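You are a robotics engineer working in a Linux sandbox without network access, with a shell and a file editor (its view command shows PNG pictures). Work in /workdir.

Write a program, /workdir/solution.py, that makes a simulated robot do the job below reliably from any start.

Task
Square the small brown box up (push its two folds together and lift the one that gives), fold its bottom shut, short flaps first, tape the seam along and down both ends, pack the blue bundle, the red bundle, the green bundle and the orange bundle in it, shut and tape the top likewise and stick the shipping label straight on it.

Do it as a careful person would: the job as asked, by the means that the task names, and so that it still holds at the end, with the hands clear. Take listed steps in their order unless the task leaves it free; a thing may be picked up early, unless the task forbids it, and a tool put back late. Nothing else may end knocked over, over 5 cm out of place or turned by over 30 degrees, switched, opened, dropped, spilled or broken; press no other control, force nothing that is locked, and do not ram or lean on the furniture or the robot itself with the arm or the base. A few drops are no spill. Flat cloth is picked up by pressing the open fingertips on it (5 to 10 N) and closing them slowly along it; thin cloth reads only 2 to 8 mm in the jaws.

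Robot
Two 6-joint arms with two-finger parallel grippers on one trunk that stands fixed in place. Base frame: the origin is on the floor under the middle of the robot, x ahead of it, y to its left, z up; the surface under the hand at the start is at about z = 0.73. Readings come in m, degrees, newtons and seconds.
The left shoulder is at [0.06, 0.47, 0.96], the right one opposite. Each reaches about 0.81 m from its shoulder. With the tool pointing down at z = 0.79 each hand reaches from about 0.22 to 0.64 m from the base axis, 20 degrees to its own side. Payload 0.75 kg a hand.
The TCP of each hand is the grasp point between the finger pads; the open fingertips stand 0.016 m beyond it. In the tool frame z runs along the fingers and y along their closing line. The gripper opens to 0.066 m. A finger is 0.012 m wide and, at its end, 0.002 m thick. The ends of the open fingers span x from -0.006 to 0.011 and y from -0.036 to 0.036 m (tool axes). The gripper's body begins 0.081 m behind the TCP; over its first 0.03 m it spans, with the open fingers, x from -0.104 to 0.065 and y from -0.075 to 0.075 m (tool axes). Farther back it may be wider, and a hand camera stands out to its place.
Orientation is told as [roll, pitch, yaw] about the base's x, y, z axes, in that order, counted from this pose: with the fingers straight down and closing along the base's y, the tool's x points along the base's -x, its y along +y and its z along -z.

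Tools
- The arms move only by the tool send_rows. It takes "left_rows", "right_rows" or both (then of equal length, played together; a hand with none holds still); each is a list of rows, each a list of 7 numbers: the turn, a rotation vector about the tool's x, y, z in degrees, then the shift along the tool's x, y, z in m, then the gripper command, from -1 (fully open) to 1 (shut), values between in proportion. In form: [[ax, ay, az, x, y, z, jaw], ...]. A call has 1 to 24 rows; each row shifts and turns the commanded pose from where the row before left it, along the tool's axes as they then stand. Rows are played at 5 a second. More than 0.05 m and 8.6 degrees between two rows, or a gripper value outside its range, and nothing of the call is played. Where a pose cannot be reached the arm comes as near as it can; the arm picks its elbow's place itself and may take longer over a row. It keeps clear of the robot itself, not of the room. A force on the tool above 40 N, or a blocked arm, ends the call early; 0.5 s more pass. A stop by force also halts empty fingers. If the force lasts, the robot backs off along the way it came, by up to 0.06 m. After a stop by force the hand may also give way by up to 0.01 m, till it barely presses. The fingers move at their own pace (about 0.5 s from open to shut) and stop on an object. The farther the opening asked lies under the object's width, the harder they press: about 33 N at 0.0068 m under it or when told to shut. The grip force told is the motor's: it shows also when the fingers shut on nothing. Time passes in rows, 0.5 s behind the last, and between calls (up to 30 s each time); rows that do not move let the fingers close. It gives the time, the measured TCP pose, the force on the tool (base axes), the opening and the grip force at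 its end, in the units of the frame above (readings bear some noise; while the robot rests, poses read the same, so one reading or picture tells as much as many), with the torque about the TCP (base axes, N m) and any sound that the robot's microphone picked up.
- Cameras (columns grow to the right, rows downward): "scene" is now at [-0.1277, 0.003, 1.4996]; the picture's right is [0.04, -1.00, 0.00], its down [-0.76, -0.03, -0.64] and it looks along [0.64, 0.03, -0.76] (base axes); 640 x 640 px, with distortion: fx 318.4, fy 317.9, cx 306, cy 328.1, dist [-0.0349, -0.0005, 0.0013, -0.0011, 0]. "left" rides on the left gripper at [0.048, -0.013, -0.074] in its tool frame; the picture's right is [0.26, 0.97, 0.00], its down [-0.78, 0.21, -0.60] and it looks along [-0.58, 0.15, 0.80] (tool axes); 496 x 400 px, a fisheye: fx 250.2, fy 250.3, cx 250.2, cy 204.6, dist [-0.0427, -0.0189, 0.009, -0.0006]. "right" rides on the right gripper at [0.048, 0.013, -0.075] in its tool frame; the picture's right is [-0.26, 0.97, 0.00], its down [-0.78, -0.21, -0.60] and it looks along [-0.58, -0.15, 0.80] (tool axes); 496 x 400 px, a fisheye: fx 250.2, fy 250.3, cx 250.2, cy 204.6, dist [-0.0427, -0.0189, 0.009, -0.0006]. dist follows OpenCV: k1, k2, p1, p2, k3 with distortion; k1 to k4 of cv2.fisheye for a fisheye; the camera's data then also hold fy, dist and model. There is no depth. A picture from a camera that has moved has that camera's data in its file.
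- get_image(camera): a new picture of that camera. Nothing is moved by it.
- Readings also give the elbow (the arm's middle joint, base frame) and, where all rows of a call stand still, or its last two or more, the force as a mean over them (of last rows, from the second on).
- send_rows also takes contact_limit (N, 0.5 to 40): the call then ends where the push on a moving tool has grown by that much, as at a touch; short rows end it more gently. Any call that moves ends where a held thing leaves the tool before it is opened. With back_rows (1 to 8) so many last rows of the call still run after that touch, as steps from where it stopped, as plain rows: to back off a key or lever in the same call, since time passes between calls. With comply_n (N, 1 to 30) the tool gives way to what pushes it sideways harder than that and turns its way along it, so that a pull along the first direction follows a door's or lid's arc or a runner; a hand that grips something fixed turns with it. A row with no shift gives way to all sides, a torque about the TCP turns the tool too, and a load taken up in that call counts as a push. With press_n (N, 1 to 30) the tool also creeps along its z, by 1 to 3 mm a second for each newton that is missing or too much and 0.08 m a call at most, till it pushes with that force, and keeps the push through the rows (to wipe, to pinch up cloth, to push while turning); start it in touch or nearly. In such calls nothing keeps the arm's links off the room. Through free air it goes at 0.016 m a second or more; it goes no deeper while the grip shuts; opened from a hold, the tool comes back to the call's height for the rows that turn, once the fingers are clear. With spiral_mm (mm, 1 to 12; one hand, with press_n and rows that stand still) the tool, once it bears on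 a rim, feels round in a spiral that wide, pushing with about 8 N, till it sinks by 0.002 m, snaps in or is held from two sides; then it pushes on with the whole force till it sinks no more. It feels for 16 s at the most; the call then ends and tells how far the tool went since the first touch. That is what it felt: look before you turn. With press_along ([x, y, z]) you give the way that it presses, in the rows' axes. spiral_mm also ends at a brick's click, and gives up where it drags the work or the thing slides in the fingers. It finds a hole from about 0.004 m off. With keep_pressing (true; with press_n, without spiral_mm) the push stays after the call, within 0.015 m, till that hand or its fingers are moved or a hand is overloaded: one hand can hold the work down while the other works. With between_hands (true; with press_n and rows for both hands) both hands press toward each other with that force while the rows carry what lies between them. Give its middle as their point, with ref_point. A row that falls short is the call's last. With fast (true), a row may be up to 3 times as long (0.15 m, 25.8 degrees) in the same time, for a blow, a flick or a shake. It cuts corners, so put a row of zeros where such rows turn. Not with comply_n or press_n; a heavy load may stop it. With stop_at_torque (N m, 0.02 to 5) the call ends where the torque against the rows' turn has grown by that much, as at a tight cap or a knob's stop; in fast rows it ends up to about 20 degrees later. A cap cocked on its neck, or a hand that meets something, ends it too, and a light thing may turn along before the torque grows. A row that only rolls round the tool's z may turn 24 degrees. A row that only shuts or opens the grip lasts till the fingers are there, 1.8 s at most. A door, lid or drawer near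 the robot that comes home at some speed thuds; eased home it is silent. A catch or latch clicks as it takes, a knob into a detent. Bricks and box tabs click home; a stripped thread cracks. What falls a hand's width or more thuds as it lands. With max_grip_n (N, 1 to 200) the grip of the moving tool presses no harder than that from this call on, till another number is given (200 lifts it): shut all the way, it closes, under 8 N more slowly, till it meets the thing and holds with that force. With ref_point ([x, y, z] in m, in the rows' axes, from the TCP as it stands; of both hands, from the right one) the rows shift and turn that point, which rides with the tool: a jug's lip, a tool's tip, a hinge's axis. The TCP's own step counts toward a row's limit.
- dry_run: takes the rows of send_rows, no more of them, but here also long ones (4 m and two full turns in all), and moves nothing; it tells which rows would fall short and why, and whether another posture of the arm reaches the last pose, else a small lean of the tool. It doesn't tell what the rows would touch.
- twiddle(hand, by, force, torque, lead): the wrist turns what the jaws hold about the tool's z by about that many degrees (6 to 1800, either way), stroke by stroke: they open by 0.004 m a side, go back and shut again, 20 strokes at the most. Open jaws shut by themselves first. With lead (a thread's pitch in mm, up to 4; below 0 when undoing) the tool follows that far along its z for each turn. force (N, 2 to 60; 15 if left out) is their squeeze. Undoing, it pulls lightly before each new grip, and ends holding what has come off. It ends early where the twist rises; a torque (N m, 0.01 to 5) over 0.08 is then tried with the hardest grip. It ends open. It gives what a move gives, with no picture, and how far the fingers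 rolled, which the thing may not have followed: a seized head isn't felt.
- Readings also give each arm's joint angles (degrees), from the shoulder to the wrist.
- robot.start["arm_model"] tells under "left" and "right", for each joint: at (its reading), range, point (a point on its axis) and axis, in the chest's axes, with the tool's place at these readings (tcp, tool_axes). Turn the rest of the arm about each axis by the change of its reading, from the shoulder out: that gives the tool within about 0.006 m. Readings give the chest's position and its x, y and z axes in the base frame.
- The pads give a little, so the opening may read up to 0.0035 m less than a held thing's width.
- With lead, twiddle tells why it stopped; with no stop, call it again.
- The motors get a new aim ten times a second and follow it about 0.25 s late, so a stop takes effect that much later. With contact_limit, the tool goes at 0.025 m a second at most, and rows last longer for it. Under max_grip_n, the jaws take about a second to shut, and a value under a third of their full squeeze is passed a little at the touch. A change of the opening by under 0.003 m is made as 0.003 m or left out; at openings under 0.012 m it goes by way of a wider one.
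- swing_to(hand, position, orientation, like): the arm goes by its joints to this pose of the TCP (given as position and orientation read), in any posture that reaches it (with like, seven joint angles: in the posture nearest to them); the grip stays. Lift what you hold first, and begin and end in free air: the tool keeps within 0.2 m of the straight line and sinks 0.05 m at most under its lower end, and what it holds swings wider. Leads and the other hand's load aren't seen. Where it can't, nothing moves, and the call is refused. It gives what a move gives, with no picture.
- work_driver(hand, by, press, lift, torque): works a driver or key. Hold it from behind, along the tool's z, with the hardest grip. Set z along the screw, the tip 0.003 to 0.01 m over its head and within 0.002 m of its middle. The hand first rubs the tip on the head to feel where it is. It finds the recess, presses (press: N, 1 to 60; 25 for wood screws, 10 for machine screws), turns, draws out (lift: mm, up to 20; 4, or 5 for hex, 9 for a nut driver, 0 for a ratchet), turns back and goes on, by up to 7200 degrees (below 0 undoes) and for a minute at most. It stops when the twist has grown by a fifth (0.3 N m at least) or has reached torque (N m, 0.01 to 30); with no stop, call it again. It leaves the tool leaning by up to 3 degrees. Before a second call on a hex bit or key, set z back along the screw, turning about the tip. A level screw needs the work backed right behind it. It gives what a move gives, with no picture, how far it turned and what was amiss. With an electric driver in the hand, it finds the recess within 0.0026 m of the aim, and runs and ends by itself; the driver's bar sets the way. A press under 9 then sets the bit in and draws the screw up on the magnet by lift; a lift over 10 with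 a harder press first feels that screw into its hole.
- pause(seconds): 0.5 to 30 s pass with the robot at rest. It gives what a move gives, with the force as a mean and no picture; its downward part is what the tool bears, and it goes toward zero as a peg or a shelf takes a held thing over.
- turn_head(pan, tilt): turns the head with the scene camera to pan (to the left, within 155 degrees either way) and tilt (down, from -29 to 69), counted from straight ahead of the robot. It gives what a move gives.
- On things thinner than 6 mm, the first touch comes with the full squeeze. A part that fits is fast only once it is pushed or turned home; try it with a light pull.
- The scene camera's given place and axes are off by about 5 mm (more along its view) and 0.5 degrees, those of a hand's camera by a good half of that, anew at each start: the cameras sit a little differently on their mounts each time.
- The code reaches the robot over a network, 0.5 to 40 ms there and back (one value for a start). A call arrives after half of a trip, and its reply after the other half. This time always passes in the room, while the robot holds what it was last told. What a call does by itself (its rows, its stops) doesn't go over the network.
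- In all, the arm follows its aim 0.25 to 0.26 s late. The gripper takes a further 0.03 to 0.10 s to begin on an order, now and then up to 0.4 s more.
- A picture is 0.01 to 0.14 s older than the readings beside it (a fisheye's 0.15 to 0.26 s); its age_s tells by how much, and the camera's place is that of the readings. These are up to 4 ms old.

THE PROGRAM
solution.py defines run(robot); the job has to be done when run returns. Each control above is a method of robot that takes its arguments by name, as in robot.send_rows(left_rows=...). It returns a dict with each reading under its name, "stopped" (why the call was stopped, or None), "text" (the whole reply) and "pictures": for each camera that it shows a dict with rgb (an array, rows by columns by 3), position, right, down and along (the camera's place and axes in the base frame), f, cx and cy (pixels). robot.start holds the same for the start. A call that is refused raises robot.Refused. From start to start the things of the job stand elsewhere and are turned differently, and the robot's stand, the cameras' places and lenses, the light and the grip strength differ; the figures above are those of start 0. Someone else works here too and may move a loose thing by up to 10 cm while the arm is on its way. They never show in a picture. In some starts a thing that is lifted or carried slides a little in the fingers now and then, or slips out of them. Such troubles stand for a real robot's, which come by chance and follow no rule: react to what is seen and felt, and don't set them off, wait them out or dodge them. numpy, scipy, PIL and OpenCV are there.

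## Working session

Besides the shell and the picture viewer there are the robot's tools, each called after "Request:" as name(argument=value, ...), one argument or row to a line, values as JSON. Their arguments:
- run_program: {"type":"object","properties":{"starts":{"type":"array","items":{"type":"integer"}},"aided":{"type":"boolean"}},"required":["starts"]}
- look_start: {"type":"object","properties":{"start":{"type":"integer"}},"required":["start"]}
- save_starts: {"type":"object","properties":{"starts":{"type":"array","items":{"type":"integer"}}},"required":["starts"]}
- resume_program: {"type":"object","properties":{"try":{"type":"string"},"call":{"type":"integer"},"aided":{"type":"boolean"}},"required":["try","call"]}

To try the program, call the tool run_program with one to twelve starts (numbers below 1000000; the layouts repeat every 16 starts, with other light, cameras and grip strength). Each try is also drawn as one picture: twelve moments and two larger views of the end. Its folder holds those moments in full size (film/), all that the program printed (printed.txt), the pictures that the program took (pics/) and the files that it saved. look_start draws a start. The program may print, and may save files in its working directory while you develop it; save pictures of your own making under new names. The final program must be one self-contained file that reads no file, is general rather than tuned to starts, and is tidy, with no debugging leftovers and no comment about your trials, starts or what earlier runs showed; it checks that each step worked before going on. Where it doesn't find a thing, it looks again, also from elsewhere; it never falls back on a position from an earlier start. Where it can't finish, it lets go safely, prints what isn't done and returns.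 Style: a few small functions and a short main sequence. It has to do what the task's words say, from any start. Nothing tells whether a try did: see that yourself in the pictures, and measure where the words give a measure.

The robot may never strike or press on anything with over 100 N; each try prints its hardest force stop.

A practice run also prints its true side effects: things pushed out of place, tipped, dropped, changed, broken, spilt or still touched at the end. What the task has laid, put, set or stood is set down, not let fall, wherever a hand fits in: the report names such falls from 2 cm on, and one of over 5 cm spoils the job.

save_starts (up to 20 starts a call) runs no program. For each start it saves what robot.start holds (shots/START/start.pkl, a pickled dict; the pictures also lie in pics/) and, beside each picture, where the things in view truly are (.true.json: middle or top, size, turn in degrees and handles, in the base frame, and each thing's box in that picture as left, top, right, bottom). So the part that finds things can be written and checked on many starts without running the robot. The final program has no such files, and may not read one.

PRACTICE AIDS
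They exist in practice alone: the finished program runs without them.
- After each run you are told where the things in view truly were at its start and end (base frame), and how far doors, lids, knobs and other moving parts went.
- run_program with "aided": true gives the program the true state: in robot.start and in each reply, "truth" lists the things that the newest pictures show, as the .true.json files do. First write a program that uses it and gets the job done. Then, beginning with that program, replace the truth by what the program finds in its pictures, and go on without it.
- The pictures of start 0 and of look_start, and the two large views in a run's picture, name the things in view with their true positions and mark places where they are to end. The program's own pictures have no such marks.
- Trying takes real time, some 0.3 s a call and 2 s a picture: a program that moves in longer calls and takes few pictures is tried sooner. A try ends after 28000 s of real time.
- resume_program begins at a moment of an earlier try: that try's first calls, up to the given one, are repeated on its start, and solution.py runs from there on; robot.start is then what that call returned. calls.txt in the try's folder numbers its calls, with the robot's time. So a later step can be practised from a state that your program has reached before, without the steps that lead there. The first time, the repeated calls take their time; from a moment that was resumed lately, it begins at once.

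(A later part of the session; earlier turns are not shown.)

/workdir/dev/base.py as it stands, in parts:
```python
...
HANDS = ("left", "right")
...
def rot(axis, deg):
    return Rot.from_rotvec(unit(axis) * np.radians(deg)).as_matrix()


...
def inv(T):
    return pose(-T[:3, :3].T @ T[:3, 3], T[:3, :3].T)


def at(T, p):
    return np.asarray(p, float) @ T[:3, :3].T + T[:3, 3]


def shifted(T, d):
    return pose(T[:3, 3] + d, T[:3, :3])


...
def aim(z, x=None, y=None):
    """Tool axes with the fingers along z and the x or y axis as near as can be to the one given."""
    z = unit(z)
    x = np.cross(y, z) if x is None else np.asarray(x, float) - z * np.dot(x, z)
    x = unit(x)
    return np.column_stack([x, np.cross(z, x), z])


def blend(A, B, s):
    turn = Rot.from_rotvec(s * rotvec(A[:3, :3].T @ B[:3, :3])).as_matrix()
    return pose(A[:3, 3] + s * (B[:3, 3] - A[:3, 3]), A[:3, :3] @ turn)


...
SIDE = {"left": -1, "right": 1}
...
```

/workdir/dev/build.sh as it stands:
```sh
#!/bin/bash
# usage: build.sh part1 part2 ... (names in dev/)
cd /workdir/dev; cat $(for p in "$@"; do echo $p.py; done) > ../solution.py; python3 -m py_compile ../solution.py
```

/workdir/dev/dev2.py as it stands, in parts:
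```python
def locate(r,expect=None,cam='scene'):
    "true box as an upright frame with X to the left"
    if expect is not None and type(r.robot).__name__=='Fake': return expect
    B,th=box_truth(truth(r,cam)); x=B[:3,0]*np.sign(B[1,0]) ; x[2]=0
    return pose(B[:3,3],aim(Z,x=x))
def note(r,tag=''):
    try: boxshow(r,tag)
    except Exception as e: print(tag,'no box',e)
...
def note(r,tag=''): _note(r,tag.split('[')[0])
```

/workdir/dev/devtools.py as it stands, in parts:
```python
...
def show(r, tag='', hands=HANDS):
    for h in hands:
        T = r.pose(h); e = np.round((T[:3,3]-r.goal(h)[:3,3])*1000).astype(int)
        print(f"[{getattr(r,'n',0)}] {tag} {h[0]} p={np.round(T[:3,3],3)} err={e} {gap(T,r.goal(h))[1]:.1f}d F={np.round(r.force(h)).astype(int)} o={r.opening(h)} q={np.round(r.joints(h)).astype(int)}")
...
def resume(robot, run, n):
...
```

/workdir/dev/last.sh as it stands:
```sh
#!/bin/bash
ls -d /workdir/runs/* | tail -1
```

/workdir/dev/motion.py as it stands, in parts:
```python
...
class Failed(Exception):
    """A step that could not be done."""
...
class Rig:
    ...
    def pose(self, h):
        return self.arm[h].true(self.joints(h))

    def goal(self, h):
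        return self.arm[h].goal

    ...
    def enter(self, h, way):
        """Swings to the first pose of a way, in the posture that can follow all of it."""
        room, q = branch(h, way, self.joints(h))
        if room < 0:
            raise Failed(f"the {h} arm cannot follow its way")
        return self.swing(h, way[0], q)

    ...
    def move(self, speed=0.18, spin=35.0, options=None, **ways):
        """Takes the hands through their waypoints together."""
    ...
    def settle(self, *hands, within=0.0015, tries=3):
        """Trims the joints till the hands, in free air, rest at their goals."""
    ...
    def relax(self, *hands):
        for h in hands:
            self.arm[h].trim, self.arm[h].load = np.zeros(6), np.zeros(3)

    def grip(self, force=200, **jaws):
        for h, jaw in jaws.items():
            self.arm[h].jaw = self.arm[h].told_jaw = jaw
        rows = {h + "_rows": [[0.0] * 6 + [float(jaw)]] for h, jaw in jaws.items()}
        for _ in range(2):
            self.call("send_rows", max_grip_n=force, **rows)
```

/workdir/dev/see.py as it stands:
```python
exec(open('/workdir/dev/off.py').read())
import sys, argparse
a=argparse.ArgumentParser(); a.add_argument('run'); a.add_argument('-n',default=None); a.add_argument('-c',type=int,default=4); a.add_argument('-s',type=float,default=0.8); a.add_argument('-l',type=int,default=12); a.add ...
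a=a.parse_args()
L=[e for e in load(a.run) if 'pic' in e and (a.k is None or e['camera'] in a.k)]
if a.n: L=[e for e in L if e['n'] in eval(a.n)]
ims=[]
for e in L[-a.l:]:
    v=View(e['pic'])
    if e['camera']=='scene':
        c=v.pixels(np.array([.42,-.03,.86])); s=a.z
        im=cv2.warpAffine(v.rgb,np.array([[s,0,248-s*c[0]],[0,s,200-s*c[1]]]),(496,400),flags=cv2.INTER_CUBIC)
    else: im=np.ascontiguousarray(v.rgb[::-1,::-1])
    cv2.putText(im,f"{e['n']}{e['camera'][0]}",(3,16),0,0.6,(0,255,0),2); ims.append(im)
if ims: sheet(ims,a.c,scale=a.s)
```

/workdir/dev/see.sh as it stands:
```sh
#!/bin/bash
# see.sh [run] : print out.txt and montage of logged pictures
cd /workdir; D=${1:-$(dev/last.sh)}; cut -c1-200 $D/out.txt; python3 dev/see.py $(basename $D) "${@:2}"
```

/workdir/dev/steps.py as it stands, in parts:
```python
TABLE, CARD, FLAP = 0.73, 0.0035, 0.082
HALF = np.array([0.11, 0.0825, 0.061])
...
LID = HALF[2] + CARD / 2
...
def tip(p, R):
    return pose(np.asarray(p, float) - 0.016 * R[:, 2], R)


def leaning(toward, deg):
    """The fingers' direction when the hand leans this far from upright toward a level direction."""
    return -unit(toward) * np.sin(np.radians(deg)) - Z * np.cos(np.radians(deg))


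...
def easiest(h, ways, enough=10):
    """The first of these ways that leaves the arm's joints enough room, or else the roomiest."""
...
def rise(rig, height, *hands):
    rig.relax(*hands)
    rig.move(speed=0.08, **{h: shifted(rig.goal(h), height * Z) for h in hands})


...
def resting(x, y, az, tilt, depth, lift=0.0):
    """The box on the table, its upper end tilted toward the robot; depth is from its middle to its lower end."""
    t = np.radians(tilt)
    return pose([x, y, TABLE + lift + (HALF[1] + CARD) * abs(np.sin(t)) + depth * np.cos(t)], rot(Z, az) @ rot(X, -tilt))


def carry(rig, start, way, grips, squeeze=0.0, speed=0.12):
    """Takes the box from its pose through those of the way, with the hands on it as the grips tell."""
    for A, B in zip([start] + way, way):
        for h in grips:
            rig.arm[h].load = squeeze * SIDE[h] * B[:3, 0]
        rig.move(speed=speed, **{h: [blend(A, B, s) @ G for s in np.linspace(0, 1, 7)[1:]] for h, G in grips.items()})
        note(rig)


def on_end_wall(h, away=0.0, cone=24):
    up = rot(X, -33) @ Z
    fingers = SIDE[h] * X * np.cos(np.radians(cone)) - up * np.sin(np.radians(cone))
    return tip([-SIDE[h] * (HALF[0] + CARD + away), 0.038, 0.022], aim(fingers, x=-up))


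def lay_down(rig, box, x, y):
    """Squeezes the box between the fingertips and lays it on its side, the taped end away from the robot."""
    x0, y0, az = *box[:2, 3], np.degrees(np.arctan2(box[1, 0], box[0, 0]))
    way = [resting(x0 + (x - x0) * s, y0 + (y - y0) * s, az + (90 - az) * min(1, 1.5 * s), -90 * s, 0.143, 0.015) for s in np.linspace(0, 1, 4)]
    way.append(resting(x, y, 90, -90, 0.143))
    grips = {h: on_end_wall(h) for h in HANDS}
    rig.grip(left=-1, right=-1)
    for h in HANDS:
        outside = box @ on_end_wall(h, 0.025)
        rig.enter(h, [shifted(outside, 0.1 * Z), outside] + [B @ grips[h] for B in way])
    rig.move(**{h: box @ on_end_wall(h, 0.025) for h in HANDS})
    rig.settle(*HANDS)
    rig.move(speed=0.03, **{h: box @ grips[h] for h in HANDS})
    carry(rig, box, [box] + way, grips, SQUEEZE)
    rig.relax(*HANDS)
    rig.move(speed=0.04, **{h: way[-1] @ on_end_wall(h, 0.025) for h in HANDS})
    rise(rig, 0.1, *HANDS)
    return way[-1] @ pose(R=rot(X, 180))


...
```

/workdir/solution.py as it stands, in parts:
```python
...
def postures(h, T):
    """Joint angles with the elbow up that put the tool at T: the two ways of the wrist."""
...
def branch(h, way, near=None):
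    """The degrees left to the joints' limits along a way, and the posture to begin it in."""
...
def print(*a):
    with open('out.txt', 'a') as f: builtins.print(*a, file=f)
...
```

```bash
cd /workdir; cat $(dev/last.sh)/out.txt | sed 's/array//g'
```

```text
[6]  l p=[0.446 0.073 0.753] err=[ 6 -7 23] 1.8d F=[-8  9 23] o=0.0 q=[46 54 62  0 62 46]
[6]  r p=[ 0.33  -0.331  1.05 ] err=[ 0 -1  0] 0.3d F=[5 2 2] o=0.0 q=[ 27 -11 104   0  87  27]
pitch -32 toolx_z -0.53 (([-10, -16,  23]), ([  7, -16,   3])) (([2, 9, 5]), ([-6, 12,  4])) dy 28
pitch -24 toolx_z -0.41 (([-10, -17,  23]), ([  7, -17,   4])) (([ 3, 10,  4]), ([-7, 12,  4])) dy 29
pitch -16 toolx_z -0.28 (([-11, -18,  24]), ([  7, -18,   3])) (([ 3, 10,  4]), ([-5, 11,  3])) dy 29
pitch -10 toolx_z -0.17 (([-14, -20,  25]), ([  4, -22,   2])) (([5, 9, 4]), ([-5,  9,  2])) dy 31
pitch -5 toolx_z -0.09 (([-14, -20,  23]), ([  4, -22,   0])) (([5, 8, 4]), ([-6,  8,  1])) dy 30
pitch 0 toolx_z 0.00 (([ -8, -14,  18]), ([  5, -17,   0])) (([5, 8, 2]), ([-6,  8,  0])) dy 25
pitch 5 toolx_z 0.09 (([ -8, -13,  16]), ([  5, -16,   0])) (([6, 8, 2]), ([-6,  8,  0])) dy 24
pitch 10 toolx_z 0.17 (([-10, -14,  17]), ([  5, -17,   0])) (([7, 8, 1]), ([-5,  6,  0])) dy 23
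pitch 16 toolx_z 0.28 (([ -8, -12,  12]), ([  6, -15,   0])) (([7, 9, 0]), ([-4,  6,  0])) dy 21
pitch 24 toolx_z 0.41 (([-11, -13,  14]), ([  5, -15,  -1])) (([8, 8, 1]), ([-5,  6,  0])) dy 21
   NOTE 70 right hand out of reach, : row 3 (row 3: joint 2 at its end (1 is at the shoulder); short by 0.005 m and 0.0 degrees)
pitch 32 toolx_z 0.53 (([-20, -14,   8]), ([0, 0, 0])) (([ 9, 11,  6]), ([-8, 15, -1])) dy 15
   STOP 75 stopped in row 1 (right hand): the force on the tool passed its limit at 47 N (the readings are
roll 10 (([-6, -9,  9]), ([  5, -10,   2])) (([7, 7, 0]), ([-2,  5,  2])) dy 15
roll 20 (([ -9, -14,  24]), ([  8, -17,   2])) (([5, 9, 5]), ([-5,  9,  2])) dy 26
roll 30 (([ -9, -15,  23]), ([  9, -16,   1])) (([4, 7, 4]), ([-6,  8,  1])) dy 24
```

```bash
cd /workdir
python3 - <<'EOF'
s=open('dev/steps.py').read()
s=s.replace("away), 0.038, 0.022]","away), 0.052, 0.0]").replace("    rig.grip(left=-1, right=-1)\n    for h in HANDS:\n        outside","    rig.grip(left=1, right=1)\n    for h in HANDS:\n        outside")
s=s.replace("""        rig.move(speed=speed, **{h: [blend(A, B, s) @ G for s in np.linspace(0, 1, 7)[1:]] for h, G in grips.items()})
        note(rig)""","""        if rig.move(speed=speed, **{h: [blend(A, B, s) @ G for s in np.linspace(0, 1, 7)[1:]] for h, G in grips.items()}):
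            raise Failed("the box met something")
        note(rig)""")
open('dev/steps.py','w').write(s)
EOF
dev/build.sh base motion devtools steps dev2 e27; python3 dev/fake.py 047 364 | tail -20; cat /tmp/fake/out.txt | tail -2
```

```text
dry ok: calls 24 time 21
[388]  l p=[0.459 0.124 0.995] err=[ 3  1 24] 2.8d F=[ 5 -4  2] o=0.0 q=[  19   35   81 -101  -85  121]
[388]  r p=[ 0.459 -0.185  0.993] err=[ 3 -1 21] 2.6d F=[5 1 2] o=0.0 q=[ 12  33  86  75  90 -63]
```

Request:
resume_program(
  try="047_start15",
  call=364,
  aided=true,
)

```text
start 15: the program crashed; ended at 386 s after 16 calls; force stops 1, the hardest at 40 N; side effects: ship left is still touched; ship left bottom is still touched; ship right bottom is still touched; ship front bottom is still touched; picture: runs/050_start15/film.png
truly, at the start (base frame, m): small brown box middle [0.446, 0.022, 0.732], turned -90.0 degrees; blue bundle middle [0.291, 0.351, 0.78], turned -101.0 degrees; small brown box inside top [0.391, 0.022, 0.816], turned -90.0 degrees; red bundle middle [0.411, 0.281, 0.78], turned -86.0 degrees; green bundle middle [0.484, 0.33, 0.78], turned -79.0 degrees; orange bundle middle [0.586, 0.354, 0.78], turned 112.0 degrees; shipping label middle [0.521, -0.34, 0.805], turned -90.0 degrees; small brown box left bottom flap middle [0.347, 0.05, 0.739], turned to 0.0 degrees (shut 90.0, open 0.0); small brown box front bottom flap middle [0.343, 0.022, 0.732], turned to 0.0 degrees (shut 90.0, open 0.0); small brown box left wall middle [0.446, 0.05, 0.739], turned to 2.0 degrees (shut 90.0, open 0.0); small brown box back bottom flap middle [0.343, -0.142, 0.741], turned to 0.0 degrees (shut 90.0, open 0.0); small brown box back wall middle [0.446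, -0.142, 0.741], turned to 178.0 degrees (shut 90.0, open 0.0); small brown box left top flap middle [0.545, 0.05, 0.739], turned to 0.0 degrees (shut 90.0, open 0.0); small brown box front top flap middle [0.549, 0.022, 0.732], turned to 0.0 degrees (shut 90.0, open 0.0); small brown box back top flap middle [0.549, -0.142, 0.741], turned to 0.0 degrees (shut 90.0, open 0.0); leaflet middle [0.735, -0.06, 0.863], turned -90.0 degrees
truly, at the end (base frame, m): small brown box middle [0.392, -0.041, 0.873], turned -84.0 degrees; blue bundle middle [0.291, 0.351, 0.78], turned -101.0 degrees; small brown box inside top [0.477, -0.032, 0.927], turned -84.0 degrees; red bundle middle [0.401, 0.338, 0.78], turned -85.0 degrees; green bundle middle [0.484, 0.33, 0.78], turned -79.0 degrees; orange bundle middle [0.586, 0.354, 0.78], turned 112.0 degrees; shipping label middle [0.521, -0.34, 0.805], turned -90.0 degrees; small brown box left bottom flap middle [0.469, 0.034, 0.927], turned to 92.1 degrees (shut 90.0, open 0.0); small brown box right bottom flap middle [0.486, -0.105, 0.928], turned to 91.5 degrees (shut 90.0, open 0.0); small brown box left wall middle [0.465, 0.076, 0.872], turned to 87.7 degrees (shut 90.0, open 0.0); small brown box right wall middle [0.488, -0.147, 0.872], turned to 87.6 degrees (shut 90.0, open 0.0); small brown box front bottom flap middle [0.435, -0.037, 0.933], turned to 90.3 degrees (shut 90.0, open 0.0); small brown box back bottom flap middle [0.52, -0.034, 0.932], turned to 90.3 degrees (shut 90.0, open 0.0); small brown box back wall middle [0.561, -0.03, 0.87], turned to 92.3 degrees (shut 90.0, open 0.0); small brown box left top flap middle [0.463, 0.075, 0.773], turned to 1.2 degrees (shut 90.0, open 0.0); small brown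 box right top flap middle [0.486, -0.148, 0.773], turned to -1.0 degrees (shut 90.0, open 0.0)
truly, parts that move: small brown box left bottom flap turns from 90 (shut) to 0 (open) degrees: 0 at the start, 0 to 92.3 on the way, 92.1 at the end; small brown box front bottom flap turns from 90 (shut) to 0 (open) degrees: 0 at the start, 0 to 90.3 on the way, 90.3 at the end; small brown box left wall turns from 90 (shut) to 0 (open) degrees: 2 at the start, 2 to 87.7 on the way, 87.7 at the end; small brown box back bottom flap turns from 90 (shut) to 0 (open) degrees: 0 at the start, 0 to 90.3 on the way, 90.3 at the end; small brown box back wall turns from 90 (shut) to 0 (open) degrees: 178 at the start, 92.3 to 178 on the way, 92.3 at the end; small brown box left top flap turns from 90 (shut) to 0 (open) degrees: 0 at the start, 0 to 1.2 on the way, 1.2 at the end; small brown box front top flap turns from 90 (shut) to 0 (open) degrees: 0 at the start, -6.9 to 1.3 on the way, -6.9 at the end; small brown box back top flap turns from 90 (shut) to 0 (open) degrees: 0 at the start, 0 to 0.9 on the way, 0.6 at the end
Traceback (most recent call last):
  File "solution.py", line 610, in run
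    B=lay_down(r,box,0.45,-0.03); note(r); show(r)
  File "solution.py", line 575, in lay_down
    carry(rig, box, [box] + way, grips, SQUEEZE)
    ~~~~~^^^^^^^^^^^^^^^^^^^^^^^^^^^^^^^^^^^^^^^
  File "solution.py", line 552, in carry
    raise Failed("the box met something")
<run_path>.Failed: the box met something
```

```bash
cd /workdir; dev/see.sh "" -l 8 -s 0.6 -c 4
```

```text
[373]  box=[ 0.391 -0.086  0.874] az=145 Z=[-0. -0. -1.] th=87.7 Bb90 fb90 ft1 lb92 lt0 rt0 | l[-4 -1 -2] r[ 3 -3  2]
[375]  box=[ 0.391 -0.086  0.874] az=145 Z=[-0. -0. -1.] th=87.7 Bb90 fb90 ft1 lb92 lt0 rt0 | l[-5 -2  0] r[ 2 -5 -1]
[377]  box=[ 0.395 -0.073  0.874] az=118 Z=[-0. -0. -1.] th=87.7 Bb90 fb90 ft1 lb92 lt0 rb92 rt0 | l[ 1 -2  3] r[-7 10  4]
[379]  box=[ 0.428 -0.051  0.874] az=94 Z=[-0. -0. -1.] th=87.7 Bb90 fb90 ft0 lb92 lt0 rb92 rt0 | l[-10 -11  10] r[-3  7  4]
   STOP 380 stopped in row 5 (right hand): the force on the tool passed its limit at 40 N (the readings are
```

View /tmp/m.png

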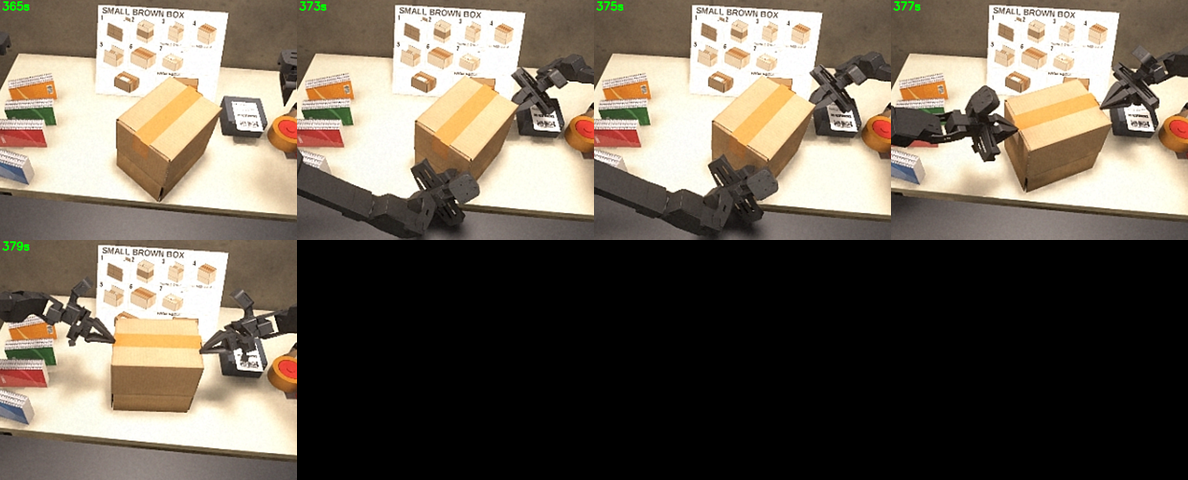

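```bash
cd /workdir; cat > dev/e29.py <<'EOF'
def run(robot):
    r = resume(robot,'050',377); r.relax(*HANDS)
    r.move(speed=0.05,**{h:r.goal(h)@pose([0,0,-0.03]) for h in HANDS})
    want=pose([.395,-.073,.874],rot(Z,118))
    def test(cone,jaw,F,side=0,spot=(0.04,0.025)):
        box=locate(r,want); box=pose([.395,-.073,.874],box[:3,:3]) if 0 else box
        def G(h,away):
            f=rot(Z,side*SIDE[h])@(SIDE[h]*X*np.cos(np.radians(cone))-Z*np.sin(np.radians(cone)))
            return box@tip([-SIDE[h]*(HALF[0]+CARD+away),*spot],aim(f,x=-Z))
        for h in HANDS: r.arm[h].jaw=jaw
        r.move(**{h:G(h,0.02) for h in HANDS}); r.move(speed=0.04,**{h:G(h,0) for h in HANDS})
        for h in HANDS: r.arm[h].load=F*SIDE[h]*box[:3,0]
        r.move(**{h:G(h,0) for h in HANDS}); 
        r.move(speed=0.02,**{h:shifted(G(h,0),0.018*Z) for h in HANDS}); note(r,f'cone {cone} jaw {jaw} F {F} side {side}'); show(r)
        r.move(speed=0.02,**{h:G(h,0) for h in HANDS}); r.relax(*HANDS); r.move(speed=0.04,**{h:G(h,0.02) for h in HANDS})
    test(24,1,16); test(12,1,8); test(3,1,8); test(3,1,16); test(3,-1,10,spot=(0.0,-0.0))
EOF
dev/build.sh base motion devtools steps dev2 e29; python3 dev/fake.py 050 377 | tail -20
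```

```text
dry ok: calls 36 time 35
```

Request:
resume_program(
  try="050_start15",
  call=377,
  aided=true,
)

```text
start 15: the program ran to its end; ended at 418 s after 41 calls; force stops 0; side effects: none; picture: runs/051_start15/film.png
truly, at the start (base frame, m): small brown box middle [0.446, 0.022, 0.732], turned -90.0 degrees; blue bundle middle [0.291, 0.351, 0.78], turned -101.0 degrees; small brown box inside top [0.391, 0.022, 0.816], turned -90.0 degrees; red bundle middle [0.411, 0.281, 0.78], turned -86.0 degrees; green bundle middle [0.484, 0.33, 0.78], turned -79.0 degrees; orange bundle middle [0.586, 0.354, 0.78], turned 112.0 degrees; shipping label middle [0.521, -0.34, 0.805], turned -90.0 degrees; small brown box left bottom flap middle [0.347, 0.05, 0.739], turned to 0.0 degrees (shut 90.0, open 0.0); small brown box front bottom flap middle [0.343, 0.022, 0.732], turned to 0.0 degrees (shut 90.0, open 0.0); small brown box left wall middle [0.446, 0.05, 0.739], turned to 2.0 degrees (shut 90.0, open 0.0); small brown box back bottom flap middle [0.343, -0.142, 0.741], turned to 0.0 degrees (shut 90.0, open 0.0); small brown box back wall middle [0.446, -0.142, 0.741], turned to 178.0 degrees (shut 90.0, open 0.0); small brown box left top flap middle [0.545, 0.05, 0.739], turned to 0.0 degrees (shut 90.0, open 0.0); small brown box front top flap middle [0.549, 0.022, 0.732], turned to 0.0 degrees (shut 90.0, open 0.0); small brown box back top flap middle [0.549, -0.142, 0.741], turned to 0.0 degrees (shut 90.0, open 0.0); leaflet middle [0.735, -0.06, 0.863], turned -90.0 degrees
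truly, at the end (base frame, m): small brown box middle [0.311, -0.108, 0.874], turned -62.0 degrees; blue bundle middle [0.291, 0.351, 0.78], turned -101.0 degrees; small brown box inside top [0.385, -0.068, 0.929], turned -62.0 degrees; red bundle middle [0.401, 0.338, 0.78], turned -85.0 degrees; green bundle middle [0.484, 0.33, 0.78], turned -79.0 degrees; orange bundle middle [0.586, 0.354, 0.78], turned 112.0 degrees; shipping label middle [0.521, -0.34, 0.805], turned -90.0 degrees; small brown box left wall middle [0.335, 0.028, 0.874], turned to 87.7 degrees (shut 90.0, open 0.0); small brown box right wall middle [0.439, -0.17, 0.874], turned to 87.7 degrees (shut 90.0, open 0.0); small brown box left bottom flap middle [0.353, -0.01, 0.929], turned to 92.2 degrees (shut 90.0, open 0.0); small brown box right bottom flap middle [0.421, -0.133, 0.93], turned to 91.5 degrees (shut 90.0, open 0.0); small brown box left top flap middle [0.335, 0.028, 0.775], turned to 0.0 degrees (shut 90.0, open 0.0); small brown box right top flap middle [0.439, -0.171, 0.775], turned to -0.0 degrees (shut 90.0, open 0.0); small brown box back wall middle [0.463, -0.035, 0.874], turned to 92.3 degrees (shut 90.0, open 0.0); small brown box back bottom flap middle [0.426, -0.055, 0.934], turned to 90.2 degrees (shut 90.0, open 0.0); small brown box front bottom flap middle [0.348, -0.088, 0.934], turned to 90.3 degrees (shut 90.0, open 0.0)
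truly, parts that move: small brown box left bottom flap turns from 90 (shut) to 0 (open) degrees: 0 at the start, 0 to 92.3 on the way, 92.2 at the end; small brown box front bottom flap turns from 90 (shut) to 0 (open) degrees: 0 at the start, 0 to 90.3 on the way, 90.3 at the end; small brown box left wall turns from 90 (shut) to 0 (open) degrees: 2 at the start, 2 to 87.7 on the way, 87.7 at the end; small brown box back bottom flap turns from 90 (shut) to 0 (open) degrees: 0 at the start, 0 to 90.3 on the way, 90.2 at the end; small brown box back wall turns from 90 (shut) to 0 (open) degrees: 178 at the start, 92.3 to 178 on the way, 92.3 at the end; small brown box left top flap turns from 90 (shut) to 0 (open) degrees: 0 at the start, 0 to 0 on the way, 0 at the end; small brown box front top flap turns from 90 (shut) to 0 (open) degrees: 0 at the start, 0 to 1.3 on the way, 0.6 at the end; small brown box back top flap turns from 90 (shut) to 0 (open) degrees: 0 at the start, 0 to 1.3 on the way, 1.2 at the end
```

```bash
cd /workdir; dev/see.sh "" -l 8 -s 0.6 -c 4
```

```text
[384] cone 24 jaw 1 F 16 side 0 box=[ 0.395 -0.073  0.875] az=118 Z=[ 0.01 -0.01 -1.  ] th=87.7 Bb90 fb90 ft1 lb92 lt0 rb92 rt0 | l[-1  1 -3] r[0 0 1]
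[384]  l p=[0.299 0.024 0.921] err=[-1  1 -3] 0.3d F=[-9 16 -7] o=0.0 q=[ 61  15 126  -3 -26   2]
[384]  r p=[ 0.418 -0.204  0.925] err=[0 0 1] 0.3d F=[  7 -16  -4] o=0.0 q=[  13   32   93   63   87 -128]
[392] cone 12 jaw 1 F 8 side 0 box=[ 0.39  -0.075  0.885] az=116 Z=[-0.1  -0.07 -0.99] th=87.7 Bb90 Bt1 fb90 ft1 lb92 lt0 rt0 | l[ 0  1 -3] r[ 0 -1  0]
[392]  l p=[0.297 0.027 0.917] err=[ 0  1 -3] 0.6d F=[-4  8 -7] o=0.0 q=[ 61  20 130  -2 -48   1]
[392]  r p=[ 0.415 -0.205  0.92 ] err=[ 0 -1  0] 0.4d F=[ 8 -8 -4] o=0.0 q=[  12   37   94   71   93 -134]
[400] cone 3 jaw 1 F 8 side 0 box=[ 0.389 -0.076  0.885] az=116 Z=[-0.13 -0.06 -0.99] th=87.7 Bb90 fb90 ft1 lb92 lt0 rb92 rt0 | l[ 1  2 -2] r[ 0 -1  0]
[400]  l p=[0.298 0.029 0.916] err=[ 1  2 -2] 0.3d F=[ 0  2 -8] o=0.0 q=[ 61  26 131  -3 -65   1]
[400]  r p=[ 0.413 -0.206  0.918] err=[ 0 -1  0] 0.1d F=[ 8 -7 -5] o=0.0 q=[  11   41   95   77   98 -138]
[408] cone 3 jaw 1 F 16 side 0 box=[ 0.394 -0.076  0.89 ] az=116 Z=[ 0.   -0.01 -1.  ] th=87.7 Bb90 fb90 ft1 lb92 lt0 rb92 rt0 | l[ 2  2 -2] r[ 0 -2  1]
[408]  l p=[0.3   0.027 0.916] err=[ 2  2 -2] 0.6d F=[-3  8 -9] o=0.0 q=[ 61  26 131  -2 -64   1]
[408]  r p=[ 0.414 -0.208  0.919] err=[ 0 -2  1] 0.2d F=[ 13 -14  -4] o=0.0 q=[  11   41   95   76   99 -137]
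[416] cone 3 jaw -1 F 10 side 0 box=[ 0.391 -0.075  0.89 ] az=118 Z=[ 0.01 -0.01 -1.  ] th=87.7 Bb90 Bt1 fb90 lb92 lt0 rb92 rt0 | l[-3 -2 -2] r[ 4 -2  0]
[416]  l p=[0.33  0.043 0.891] err=[-3 -2 -2] 0.6d F=[-2  4 -9] o=0.0657 q=[ 54  31 129 -12 -68   4]
[416]  r p=[ 0.452 -0.19   0.893] err=[ 4 -2  0] 1.0d F=[13 -7 -6] o=0.066 q=[  12   50   83   78   98 -134]
```

```bash
cd /workdir
python3 - <<'EOF'
s=open('dev/steps.py').read()
a=s.index("def carry(rig"); 
s=s[:a]+'''def carry(rig, way, grip, squeeze=0.0, speed=0.12):
    """Takes the box through the poses of the way; grip(h, box) tells where a hand holds it."""
    for A, B in zip(way, way[1:]):
        for h in HANDS:
            rig.arm[h].load = squeeze * SIDE[h] * B[:3, 0]
        if rig.move(speed=speed, **{h: [grip(h, blend(A, B, s)) for s in np.linspace(0, 1, 7)[1:]] for h in HANDS}):
            raise Failed("the box met something")
        note(rig)


def on_end_wall(h, box, away=0.0):
    """The shut fingertips on an end wall, rolled as far as the box is."""
    roll = np.degrees(np.arctan2(box[2, 1], box[2, 2])) - {"left": 70, "right": 30}[h]
    inward, level = SIDE[h] * box[:3, 0], np.cross(Z, box[:3, 0])
    up = rot(box[:3, 0], roll) @ Z
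    fingers = inward - 0.14 * up - 0.3 * (Z - up * up[2])
    return tip(at(box, [-SIDE[h] * (HALF[0] + CARD + away), 0.06, 0]), aim(fingers, x=-up))


def lay_down(rig, box, x, y):
    """Squeezes the box between the fingertips and lays it on its side, the taped end away from the robot."""
    x0, y0, az = *box[:2, 3], np.degrees(np.arctan2(box[1, 0], box[0, 0]))
    way = [resting(x0 + (x - x0) * s, y0 + (y - y0) * s, az + (90 - az) * min(1, 1.5 * s), -90 * s, 0.143, 0.015) for s in np.linspace(0, 1, 4)]
    way = [box, box] + way + [resting(x, y, 90, -90, 0.143)]
    rig.grip(left=1, right=1)
    for h in HANDS:
        outside = on_end_wall(h, box, 0.025)
        rig.enter(h, [shifted(outside, 0.1 * Z), outside] + [on_end_wall(h, B) for B in way])
    rig.move(**{h: on_end_wall(h, box, 0.025) for h in HANDS})
    rig.settle(*HANDS)
    rig.move(speed=0.03, **{h: on_end_wall(h, box) for h in HANDS})
    carry(rig, way, on_end_wall, SQUEEZE)
    rig.relax(*HANDS)
    rig.move(speed=0.04, **{h: on_end_wall(h, way[-1], 0.025) for h in HANDS})
    rise(rig, 0.1, *HANDS)
    return way[-1] @ pose(R=rot(X, 180))


SQUEEZE = 12.0
'''
open('dev/steps.py','w').write(s)
EOF
dev/build.sh base motion devtools steps dev2 e27; python3 dev/fake.py 047 364 | tail -20; cat /tmp/fake/out.txt | tail -2
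```

```text
Traceback (most recent call last):
  File "/workdir/dev/fake.py", line 53, in <module>
    f=Fake(); G['run'](f); print('dry ok: calls',f.calls,'time',round(f.t))
              ~~~~~~~~^^^
  File "/workdir/solution.py", line 612, in run
    B=lay_down(r,box,0.45,-0.03); note(r); show(r)
  File "/workdir/solution.py", line 573, in lay_down
    rig.enter(h, [shifted(outside, 0.1 * Z), outside] + [on_end_wall(h, B) for B in way])
    ~~~~~~~~~^^^^^^^^^^^^^^^^^^^^^^^^^^^^^^^^^^^^^^^^^^^^^^^^^^^^^^^^^^^^^^^^^^^^^^^^^^^^
  File "/workdir/solution.py", line 249, in enter
    raise Failed(f"the {h} arm cannot follow its way")
<run_path>.Failed: the right arm cannot follow its way
cat: /tmp/fake/out.txt: No such file or directory
```

```bash
cd /workdir; cat > /tmp/t.py <<'EOF'
exec(open('/workdir/solution.py').read()); print=builtins.print
def oew(h, box, r0, away=0.0):
    roll = np.degrees(np.arctan2(box[2, 1], box[2, 2])) - r0
    inward, level = SIDE[h] * box[:3, 0], np.cross(Z, box[:3, 0])
    up = rot(box[:3, 0], roll) @ Z
    fingers = inward - 0.14 * up - 0.3 * (Z - up * up[2])
    return tip(at(box, [-SIDE[h] * (HALF[0] + CARD + away), 0.06, 0]), aim(fingers, x=-up))
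for x0,y0,az in ((.388,-.084,142),):
  x,y=.45,-.03
  way = [resting(x0 + (x - x0) * s, y0 + (y - y0) * s, az + (90 - az) * min(1, 1.5 * s), -90 * s, 0.143, 0.015) for s in np.linspace(0, 1, 4)]
  for h in HANDS:
    for r0 in (10,20,30,45,70,90):
        w=[shifted(oew(h,way[0],r0,.025),.085*Z)]+[oew(h,B,r0) for B in way]
        room,q=branch(h,w); print(h,r0,round(room),[np.round(postures(h,T)[0]).astype(int).tolist() if postures(h,T) else None for T in (w[0],w[1],w[-1])])
EOF
python3 /tmp/t.py
```

```text
left 10 33 [[87, 22, 113, -116, 55, 130], [85, 36, 109, -125, 59, 142], [24, 37, 96, 90, 64, -49]]
left 20 34 [[87, 21, 114, -117, 53, 120], [84, 35, 110, -126, 57, 132], [24, 36, 99, 93, 62, -61]]
left 30 35 [[86, 20, 114, -116, 51, 108], [84, 34, 110, -126, 55, 121], [25, 35, 102, 97, 61, -74]]
left 45 35 [[86, 19, 112, -111, 48, 89], [84, 33, 109, -122, 51, 103], [25, 35, 104, 102, 61, -93]]
left 70 32 [[88, 20, 108, -100, 50, 54], [85, 33, 106, -111, 51, 68], [25, 38, 104, 106, 66, -122]]
left 90 26 [[90, 23, 104, -94, 56, 31], [87, 36, 101, -103, 56, 44], [24, 39, 101, 104, 69, -142]]
right 10 -2 [[12, 60, 40, 71, 128, -120], [14, 64, 50, 63, 121, -134], [17, 34, 102, 86, 70, -52]]
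right 20 -3 [[13, 61, 37, 71, 129, -129], [15, 64, 48, 63, 122, -144], [17, 33, 105, 89, 67, -64]]
right 30 -3 [[13, 61, 36, 70, 129, -139], [15, 64, 48, 61, 121, -154], [17, 33, 107, 92, 66, -77]]
right 45 -2 [[13, 60, 37, 66, 128, -156], [15, 62, 50, 59, 119, -170], [17, 33, 109, 97, 67, -96]]
right 70 -16 [[12, 53, 47, 62, 121, 174], [14, 56, 58, 57, 113, 162], [17, 35, 109, 100, 71, -124]]
right 90 -11 [[11, 49, 57, 63, 116, 151], [13, 53, 66, 59, 107, 139], [16, 37, 107, 98, 74, -144]]
```

```bash
cd /workdir; cat > /tmp/t.py <<'EOF'
exec(open('/workdir/solution.py').read()); print=builtins.print
def oew(h, box, r0, k,away=0.0):
    R=rot(X,-r0)@aim(SIDE[h]*X-0.16*Z-k*Y,x=-Z)
    return box@tip([-SIDE[h] * (HALF[0] + CARD + away), 0.06, 0.02], R)
pts=np.array([[x,y,z] for x in (-.035,.02) for y in (-.075,.075) for z in (-.1,-.068)]+[[x,y,z] for x in (-.11,-.06) for y in (-.022,.022) for z in (-.135,-.09)]+[[.062,y,z] for y in (-.03,.03) for z in (-.09,-.065)])
for x0,y0,az in ((.388,-.084,142),(.39,-.08,147)):
  x,y=.45,-.03
  way = [resting(x0 + (x - x0) * s, y0 + (y - y0) * s, az + (90 - az) * min(1, 1.5 * s), -90 * s, 0.143, 0.015*(0<s<1)) for s in np.linspace(0, 1, 4)]
  for h in HANDS:
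    for r0 in (10,25,45,70):
      for k in (0,.2,.35):
        w=[shifted(oew(h,way[0],r0,k,.025),.085*Z)]+[oew(h,B,r0,k) for B in way]
        room,q=branch(h,w); print(h,r0,k,round(room),np.round(q) if q is not None else None,np.round([at(T,pts)[:,2].min() for T in w[1:]],3))
EOF
python3 /tmp/t.py
```

```text
left 10 0 19 [ 88.  22. 110.  69. -57. -54.] [0.84  0.903 0.891 0.801]
left 10 0.2 25 [ 92.  28. 102.  80. -67. -59.] [0.837 0.909 0.905 0.819]
left 10 0.35 24 [ 93.  33.  94.  85. -75. -62.] [0.834 0.913 0.916 0.833]
left 25 0 20 [ 89.  23. 109.  71. -59. -70.] [0.836 0.908 0.896 0.805]
left 25 0.2 26 [ 92.  30. 101.  78. -71. -72.] [0.829 0.91  0.906 0.822]
left 25 0.35 21 [ 93.  36.  94.  81. -80. -73.] [0.824 0.91  0.913 0.835]
left 45 0 23 [ 90.  25. 107.  72. -63. -90.] [0.835 0.905 0.898 0.818]
left 45 0.2 23 [ 92.  33. 101.  74. -76. -88.] [0.823 0.9   0.903 0.831]
left 45 0.35 18 [ 93.  38.  95.  74. -84. -87.] [0.814 0.897 0.906 0.841]
left 70 0 25 [  91.   28.  106.   72.  -67. -114.] [0.82  0.903 0.9   0.82 ]
left 70 0.2 21 [  92.   35.  103.   67.  -80. -107.] [0.802 0.892 0.897 0.826]
left 70 0.35 15 [  91.   40.   99.   64.  -88. -104.] [0.789 0.882 0.894 0.83 ]
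right 10 0 1 [  12.   57.   46.   70.  125. -122.] [0.84  0.903 0.891 0.801]
right 10 0.2 11 [   9.   48.   63.   71.  115. -127.] [0.837 0.909 0.905 0.819]
right 10 0.35 18 [   8.   44.   73.   74.  108. -130.] [0.834 0.913 0.916 0.833]
right 25 0 3 [  11.   55.   50.   70.  123. -138.] [0.836 0.908 0.896 0.805]
right 25 0.2 11 [   9.   49.   65.   74.  115. -143.] [0.829 0.91  0.906 0.822]
right 25 0.35 16 [   8.   46.   75.   78.  110. -146.] [0.824 0.91  0.913 0.835]
right 45 0 3 [  11.   53.   54.   71.  121. -160.] [0.835 0.905 0.898 0.818]
right 45 0.2 0 [   9.   50.   66.   78.  116. -163.] [0.823 0.9   0.903 0.831]
right 45 0.35 -1 [   8.   49.   73.   83.  114. -165.] [0.814 0.897 0.906 0.841]
right 70 0 -15 [  10.   53.   57. -106. -120.   -6.] [0.82  0.903 0.9   0.82 ]
right 70 0.2 -15 [   9.   54.   63.  -98. -120.   -6.] [0.802 0.892 0.897 0.826]
right 70 0.35 -16 [   9.   55.   68.  -92. -121.   -6.] [0.789 0.882 0.894 0.83 ]
left 10 0 19 [ 90.  26. 104.  76. -60. -59.] [0.84  0.903 0.891 0.801]
left 10 0.2 25 [ 93.  32.  95.  85. -72. -64.] [0.837 0.909 0.905 0.819]
left 10 0.35 21 [ 93.  37.  86.  89. -80. -66.] [0.834 0.913 0.916 0.833]
left 25 0 20 [ 91.  27. 103.  78. -63. -75.] [0.836 0.908 0.896 0.805]
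left 25 0.2 23 [ 93.  34.  94.  83. -75. -76.] [0.829 0.91  0.906 0.822]
left 25 0.35 18 [ 94.  40.  86.  85. -83. -77.] [0.824 0.91  0.913 0.835]
left 45 0 23 [ 91.  29. 101.  79. -67. -95.] [0.835 0.905 0.898 0.818]
left 45 0.2 20 [ 93.  37.  94.  78. -79. -92.] [0.823 0.9   0.903 0.831]
left 45 0.35 15 [ 93.  42.  87.  78. -87. -92.] [0.814 0.897 0.906 0.841]
left 70 0 25 [  92.   31.   99.   77.  -71. -118.] [0.82  0.903 0.9   0.82 ]
left 70 0.2 18 [  92.   38.   95.   72.  -82. -112.] [0.802 0.892 0.897 0.826]
left 70 0.35 13 [  92.   44.   92.   69.  -90. -109.] [0.789 0.882 0.894 0.83 ]
right 10 0 -99 None [0.84  0.903 0.891 0.801]
right 10 0.2 6 [  11.   56.   48.   73.  120. -120.] [0.837 0.909 0.905 0.819]
right 10 0.35 13 [  10.   50.   61.   74.  113. -125.] [0.834 0.913 0.916 0.833]
right 25 0 -3 [  13.   68.   24.   78.  129. -124.] [0.836 0.908 0.896 0.805]
right 25 0.2 6 [  11.   56.   50.   76.  120. -136.] [0.829 0.91  0.906 0.822]
right 25 0.35 12 [   9.   52.   62.   79.  114. -140.] [0.824 0.91  0.913 0.835]
right 45 0 0 [  12.   64.   33.   77.  126. -149.] [0.835 0.905 0.898 0.818]
right 45 0.2 5 [  11.   58.   51.   80.  121. -155.] [0.823 0.9   0.903 0.831]
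right 45 0.35 5 [  10.   55.   60.   84.  118. -158.] [0.814 0.897 0.906 0.841]
right 70 0 -16 [  12.   62.   39.   78.  125. -176.] [0.82  0.903 0.9   0.82 ]
right 70 0.2 -15 [  11.   62.   48.   86.  124. -177.] [0.802 0.892 0.897 0.826]
right 70 0.35 -15 [  11.   61.   54.   91.  124. -177.] [0.789 0.882 0.894 0.83 ]
```

```bash
cd /workdir; python3 - <<'EOF'
s=open('dev/steps.py').read()
a=s.index("def carry(rig"); 
s=s[:a]+'''def carry(rig, way, grips, squeeze=0.0, speed=0.12):
    """Takes the box through the poses of the way, with the hands on it where the grips tell."""
    for A, B in zip(way, way[1:]):
        for h in HANDS:
            rig.arm[h].load = squeeze * SIDE[h] * B[:3, 0]
        if rig.move(speed=speed, **{h: [blend(A, B, s) @ grips[h] for s in np.linspace(0, 1, 7)[1:]] for h in HANDS}):
            raise Failed("the box met something")
        note(rig)


def on_end_wall(h, away=0.0):
    return tip([-SIDE[h] * (HALF[0] + CARD + away), 0.056, 0.015], rot(X, -15) @ aim([SIDE[h], -0.35, -0.14], x=-Z))


def lay_down(rig, box, x, y):
    """Squeezes the box between the shut fingertips and lays it on its side, the taped end away from the robot."""
    x0, y0, az = *box[:2, 3], np.degrees(np.arctan2(box[1, 0], box[0, 0]))
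    way = [resting(x0 + (x - x0) * s, y0 + (y - y0) * s, az + (90 - az) * min(1, 1.5 * s), -90 * s, 0.143, 0.015) for s in np.linspace(0, 1, 4)]
    way = [box, box] + way + [resting(x, y, 90, -90, 0.143)]
    grips, beside = ({h: on_end_wall(h, away) for h in HANDS} for away in (0, 0.025))
    rig.grip(left=1, right=1)
    for h in HANDS:
        rig.enter(h, [shifted(box @ beside[h], 0.08 * Z), box @ beside[h]] + [B @ grips[h] for B in way])
    rig.move(**{h: box @ beside[h] for h in HANDS})
    rig.settle(*HANDS)
    rig.move(speed=0.03, **{h: box @ grips[h] for h in HANDS})
    carry(rig, way, grips, SQUEEZE)
    rig.relax(*HANDS)
    rig.move(speed=0.04, **{h: way[-1] @ beside[h] for h in HANDS})
    rise(rig, 0.1, *HANDS)
    return way[-1] @ pose(R=rot(X, 180))


SQUEEZE = 12.0
'''
open('dev/steps.py','w').write(s)
EOF
dev/build.sh base motion devtools steps dev2 e27; python3 dev/fake.py 047 364 | tail -20; cat /tmp/fake/out.txt | tail -2
```

```text
dry ok: calls 24 time 21
[388]  l p=[0.469 0.124 1.001] err=[ 4  1 24] 2.7d F=[ 5 -4  2] o=0.0 q=[ 21  24  94 -99 -65 141]
[388]  r p=[ 0.469 -0.185  0.998] err=[ 4 -1 21] 2.5d F=[5 1 2] o=0.0 q=[ 13  22  99  78  70 -42]
```

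Request:
resume_program(
  try="047_start15",
  call=364,
  aided=true,
)

```text
start 15: the program crashed; ended at 380 s after 11 calls; force stops 0; side effects: ship right is still touched; picture: runs/052_start15/film.png
truly, at the start (base frame, m): small brown box middle [0.446, 0.022, 0.732], turned -90.0 degrees; blue bundle middle [0.291, 0.351, 0.78], turned -101.0 degrees; small brown box inside top [0.391, 0.022, 0.816], turned -90.0 degrees; red bundle middle [0.411, 0.281, 0.78], turned -86.0 degrees; green bundle middle [0.484, 0.33, 0.78], turned -79.0 degrees; orange bundle middle [0.586, 0.354, 0.78], turned 112.0 degrees; shipping label middle [0.521, -0.34, 0.805], turned -90.0 degrees; small brown box left bottom flap middle [0.347, 0.05, 0.739], turned to 0.0 degrees (shut 90.0, open 0.0); small brown box front bottom flap middle [0.343, 0.022, 0.732], turned to 0.0 degrees (shut 90.0, open 0.0); small brown box left wall middle [0.446, 0.05, 0.739], turned to 2.0 degrees (shut 90.0, open 0.0); small brown box back bottom flap middle [0.343, -0.142, 0.741], turned to 0.0 degrees (shut 90.0, open 0.0); small brown box back wall middle [0.446, -0.142, 0.741], turned to 178.0 degrees (shut 90.0, open 0.0); small brown box left top flap middle [0.545, 0.05, 0.739], turned to 0.0 degrees (shut 90.0, open 0.0); small brown box front top flap middle [0.549, 0.022, 0.732], turned to 0.0 degrees (shut 90.0, open 0.0); small brown box back top flap middle [0.549, -0.142, 0.741], turned to 0.0 degrees (shut 90.0, open 0.0); leaflet middle [0.735, -0.06, 0.863], turned -90.0 degrees
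truly, at the end (base frame, m): small brown box middle [0.328, -0.14, 0.874], turned -39.0 degrees; blue bundle middle [0.291, 0.351, 0.78], turned -101.0 degrees; small brown box inside top [0.38, -0.074, 0.929], turned -39.0 degrees; red bundle middle [0.401, 0.338, 0.78], turned -85.0 degrees; green bundle middle [0.484, 0.33, 0.78], turned -79.0 degrees; orange bundle middle [0.586, 0.354, 0.78], turned 112.0 degrees; shipping label middle [0.521, -0.34, 0.805], turned -90.0 degrees; small brown box right wall middle [0.47, -0.146, 0.874], turned to 87.7 degrees (shut 90.0, open 0.0); small brown box left wall middle [0.295, -0.007, 0.874], turned to 87.7 degrees (shut 90.0, open 0.0); small brown box left bottom flap middle [0.327, -0.034, 0.929], turned to 92.3 degrees (shut 90.0, open 0.0); small brown box right top flap middle [0.47, -0.146, 0.775], turned to -0.0 degrees (shut 90.0, open 0.0); small brown box front bottom flap middle [0.354, -0.108, 0.934], turned to 90.3 degrees (shut 90.0, open 0.0); small brown box left top flap middle [0.295, -0.007, 0.775], turned to 0.0 degrees (shut 90.0, open 0.0); small brown box back bottom flap middle [0.412, -0.045, 0.934], turned to 90.3 degrees (shut 90.0, open 0.0); small brown box front top flap middle [0.328, -0.14, 0.771], turned to 1.2 degrees (shut 90.0, open 0.0); small brown box back wall middle [0.438, -0.013, 0.874], turned to 92.3 degrees (shut 90.0, open 0.0)
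truly, parts that move: small brown box left bottom flap turns from 90 (shut) to 0 (open) degrees: 0 at the start, 0 to 92.3 on the way, 92.3 at the end; small brown box front bottom flap turns from 90 (shut) to 0 (open) degrees: 0 at the start, 0 to 90.3 on the way, 90.3 at the end; small brown box left wall turns from 90 (shut) to 0 (open) degrees: 2 at the start, 2 to 87.7 on the way, 87.7 at the end; small brown box back bottom flap turns from 90 (shut) to 0 (open) degrees: 0 at the start, 0 to 90.3 on the way, 90.3 at the end; small brown box back wall turns from 90 (shut) to 0 (open) degrees: 178 at the start, 92.3 to 178 on the way, 92.3 at the end; small brown box left top flap turns from 90 (shut) to 0 (open) degrees: 0 at the start, 0 to 0 on the way, 0 at the end; small brown box front top flap turns from 90 (shut) to 0 (open) degrees: 0 at the start, 0 to 1.3 on the way, 1.2 at the end; small brown box back top flap turns from 90 (shut) to 0 (open) degrees: 0 at the start, 0 to 0.9 on the way, 0.9 at the end
Traceback (most recent call last):
  File "solution.py", line 607, in run
    B=lay_down(r,box,0.45,-0.03); note(r); show(r)
  File "solution.py", line 572, in lay_down
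    carry(rig, way, grips, SQUEEZE)
    ~~~~~^^^^^^^^^^^^^^^^^^^^^^^^^^
  File "solution.py", line 552, in carry
    raise Failed("the box met something")
<run_path>.Failed: the box met something
```

```bash
cd /workdir; dev/see.sh "" -l 8 -s 0.6 -c 4
```

```text
   NOTE 371 left hand out of reach, : row 1 (row 1: the arm would meet the robot's body; short by 0.006 m and 1.0 degrees)
   NOTE 374 left hand out of reach, : row 1 (row 1: the arm would meet the robot's body; short by 0.009 m and 1.0 degrees)
   NOTE 375 left hand out of reach, : row 1 (row 1: the arm would meet the robot's body; short by 0.027 m and 1.0 degrees)
```

View /tmp/m.png

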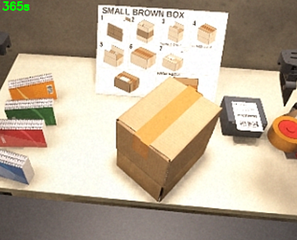

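```bash
cd /workdir; python3 - <<'EOF'
s=open('dev/steps.py').read()
a=s.index("def on_end_wall(h"); 
s=s[:a]+'''def heading(T):
    return np.degrees(np.arctan2(T[1, 0], T[0, 0]))


def hook(h, flip, aside):
    """The outer finger's pad on an end wall just under the lid, the inner finger over the lid."""
    n = -SIDE[h] * X
    R = rot(X, aside) @ aim(leaning(n, 32), y=n * flip)
    return pose(n * (HALF[0] + CARD) + (LID - 0.022) * Z - R @ [0.003, flip * 0.033, 0.016], R)


def on_end_wall(h):
    return tip([-SIDE[h] * (HALF[0] + CARD), 0.056, 0.015], rot(X, -15) @ aim([SIDE[h], -0.35, -0.14], x=-Z))


def squeeze_along(rig, way, choices, jaw, force):
    """Holds the box between the hands by its end walls and takes it through the poses of the way."""
    def course(h, G):
        beside = shifted(G, -0.02 * SIDE[h] * X)
        return [shifted(way[0] @ beside, 0.06 * Z), way[0] @ beside] + [B @ G for B in way] + [way[-1] @ beside, shifted(way[-1] @ beside, 0.08 * Z)]
    ways = {h: easiest(h, (course(h, G) for G in choices(h))) for h in HANDS}
    rig.grip(left=jaw, right=jaw)
    for h in HANDS:
        rig.enter(h, ways[h])
    rig.move(**{h: w[1] for h, w in ways.items()})
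    rig.settle(*HANDS)
    rig.move(speed=0.03, **{h: w[2] for h, w in ways.items()})
    carry(rig, way[:1] + way, {h: inv(way[0]) @ w[2] for h, w in ways.items()}, force)
    rig.relax(*HANDS)
    rig.move(speed=0.04, **{h: w[-2] for h, w in ways.items()})
    rig.move(**{h: w[-1] for h, w in ways.items()})


def slide_shut_box(rig, box, goal):
    way = [box] + [shifted(blend(box, goal, s), 0.004 * Z) for s in (0, 0.5, 1)] + [goal]
    squeeze_along(rig, way, lambda h: (hook(h, flip, aside) for aside in (0, -12, 12, -24) for flip in (1, -1)), -1, 7)


def lay_down(rig, box, x):
    """Lays the box on its side, the taped end away from the robot."""
    way = [resting(box[0, 3] + (x - box[0, 3]) * s, box[1, 3], heading(box), -90 * s, 0.143, 0.015) for s in np.linspace(0, 1, 4)]
    way = [box] + way + [shifted(way[-1], -0.015 * Z)]
    squeeze_along(rig, way, lambda h: [on_end_wall(h)], 1, 12)
    return way[-1] @ pose(R=rot(X, 180))
'''
open('dev/steps.py','w').write(s)
EOF
cat > dev/e27.py <<'EOF'
def run(robot):
    r = resume(robot,'047',364); box=locate(r,r.mem['box'])
    goal=resting(.40,-.03,90,0,.143); slide_shut_box(r,box,goal); box=locate(r,goal)
    B=lay_down(r,box,0.45); note(r); show(r)
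EOF
dev/build.sh base motion devtools steps dev2 e27; python3 dev/fake.py 047 364 | tail -20; cat /tmp/fake/out.txt | tail -2
```

```text
dry ok: calls 45 time 36
[409]  l p=[0.47  0.119 0.981] err=[ 4  1 24] 2.7d F=[ 5 -4  2] o=0.0 q=[ 21  27  94 -98 -64 139]
[409]  r p=[ 0.47  -0.179  0.979] err=[ 4 -1 21] 2.5d F=[5 1 2] o=0.0 q=[  14   24   99 -100  -69  135]
```

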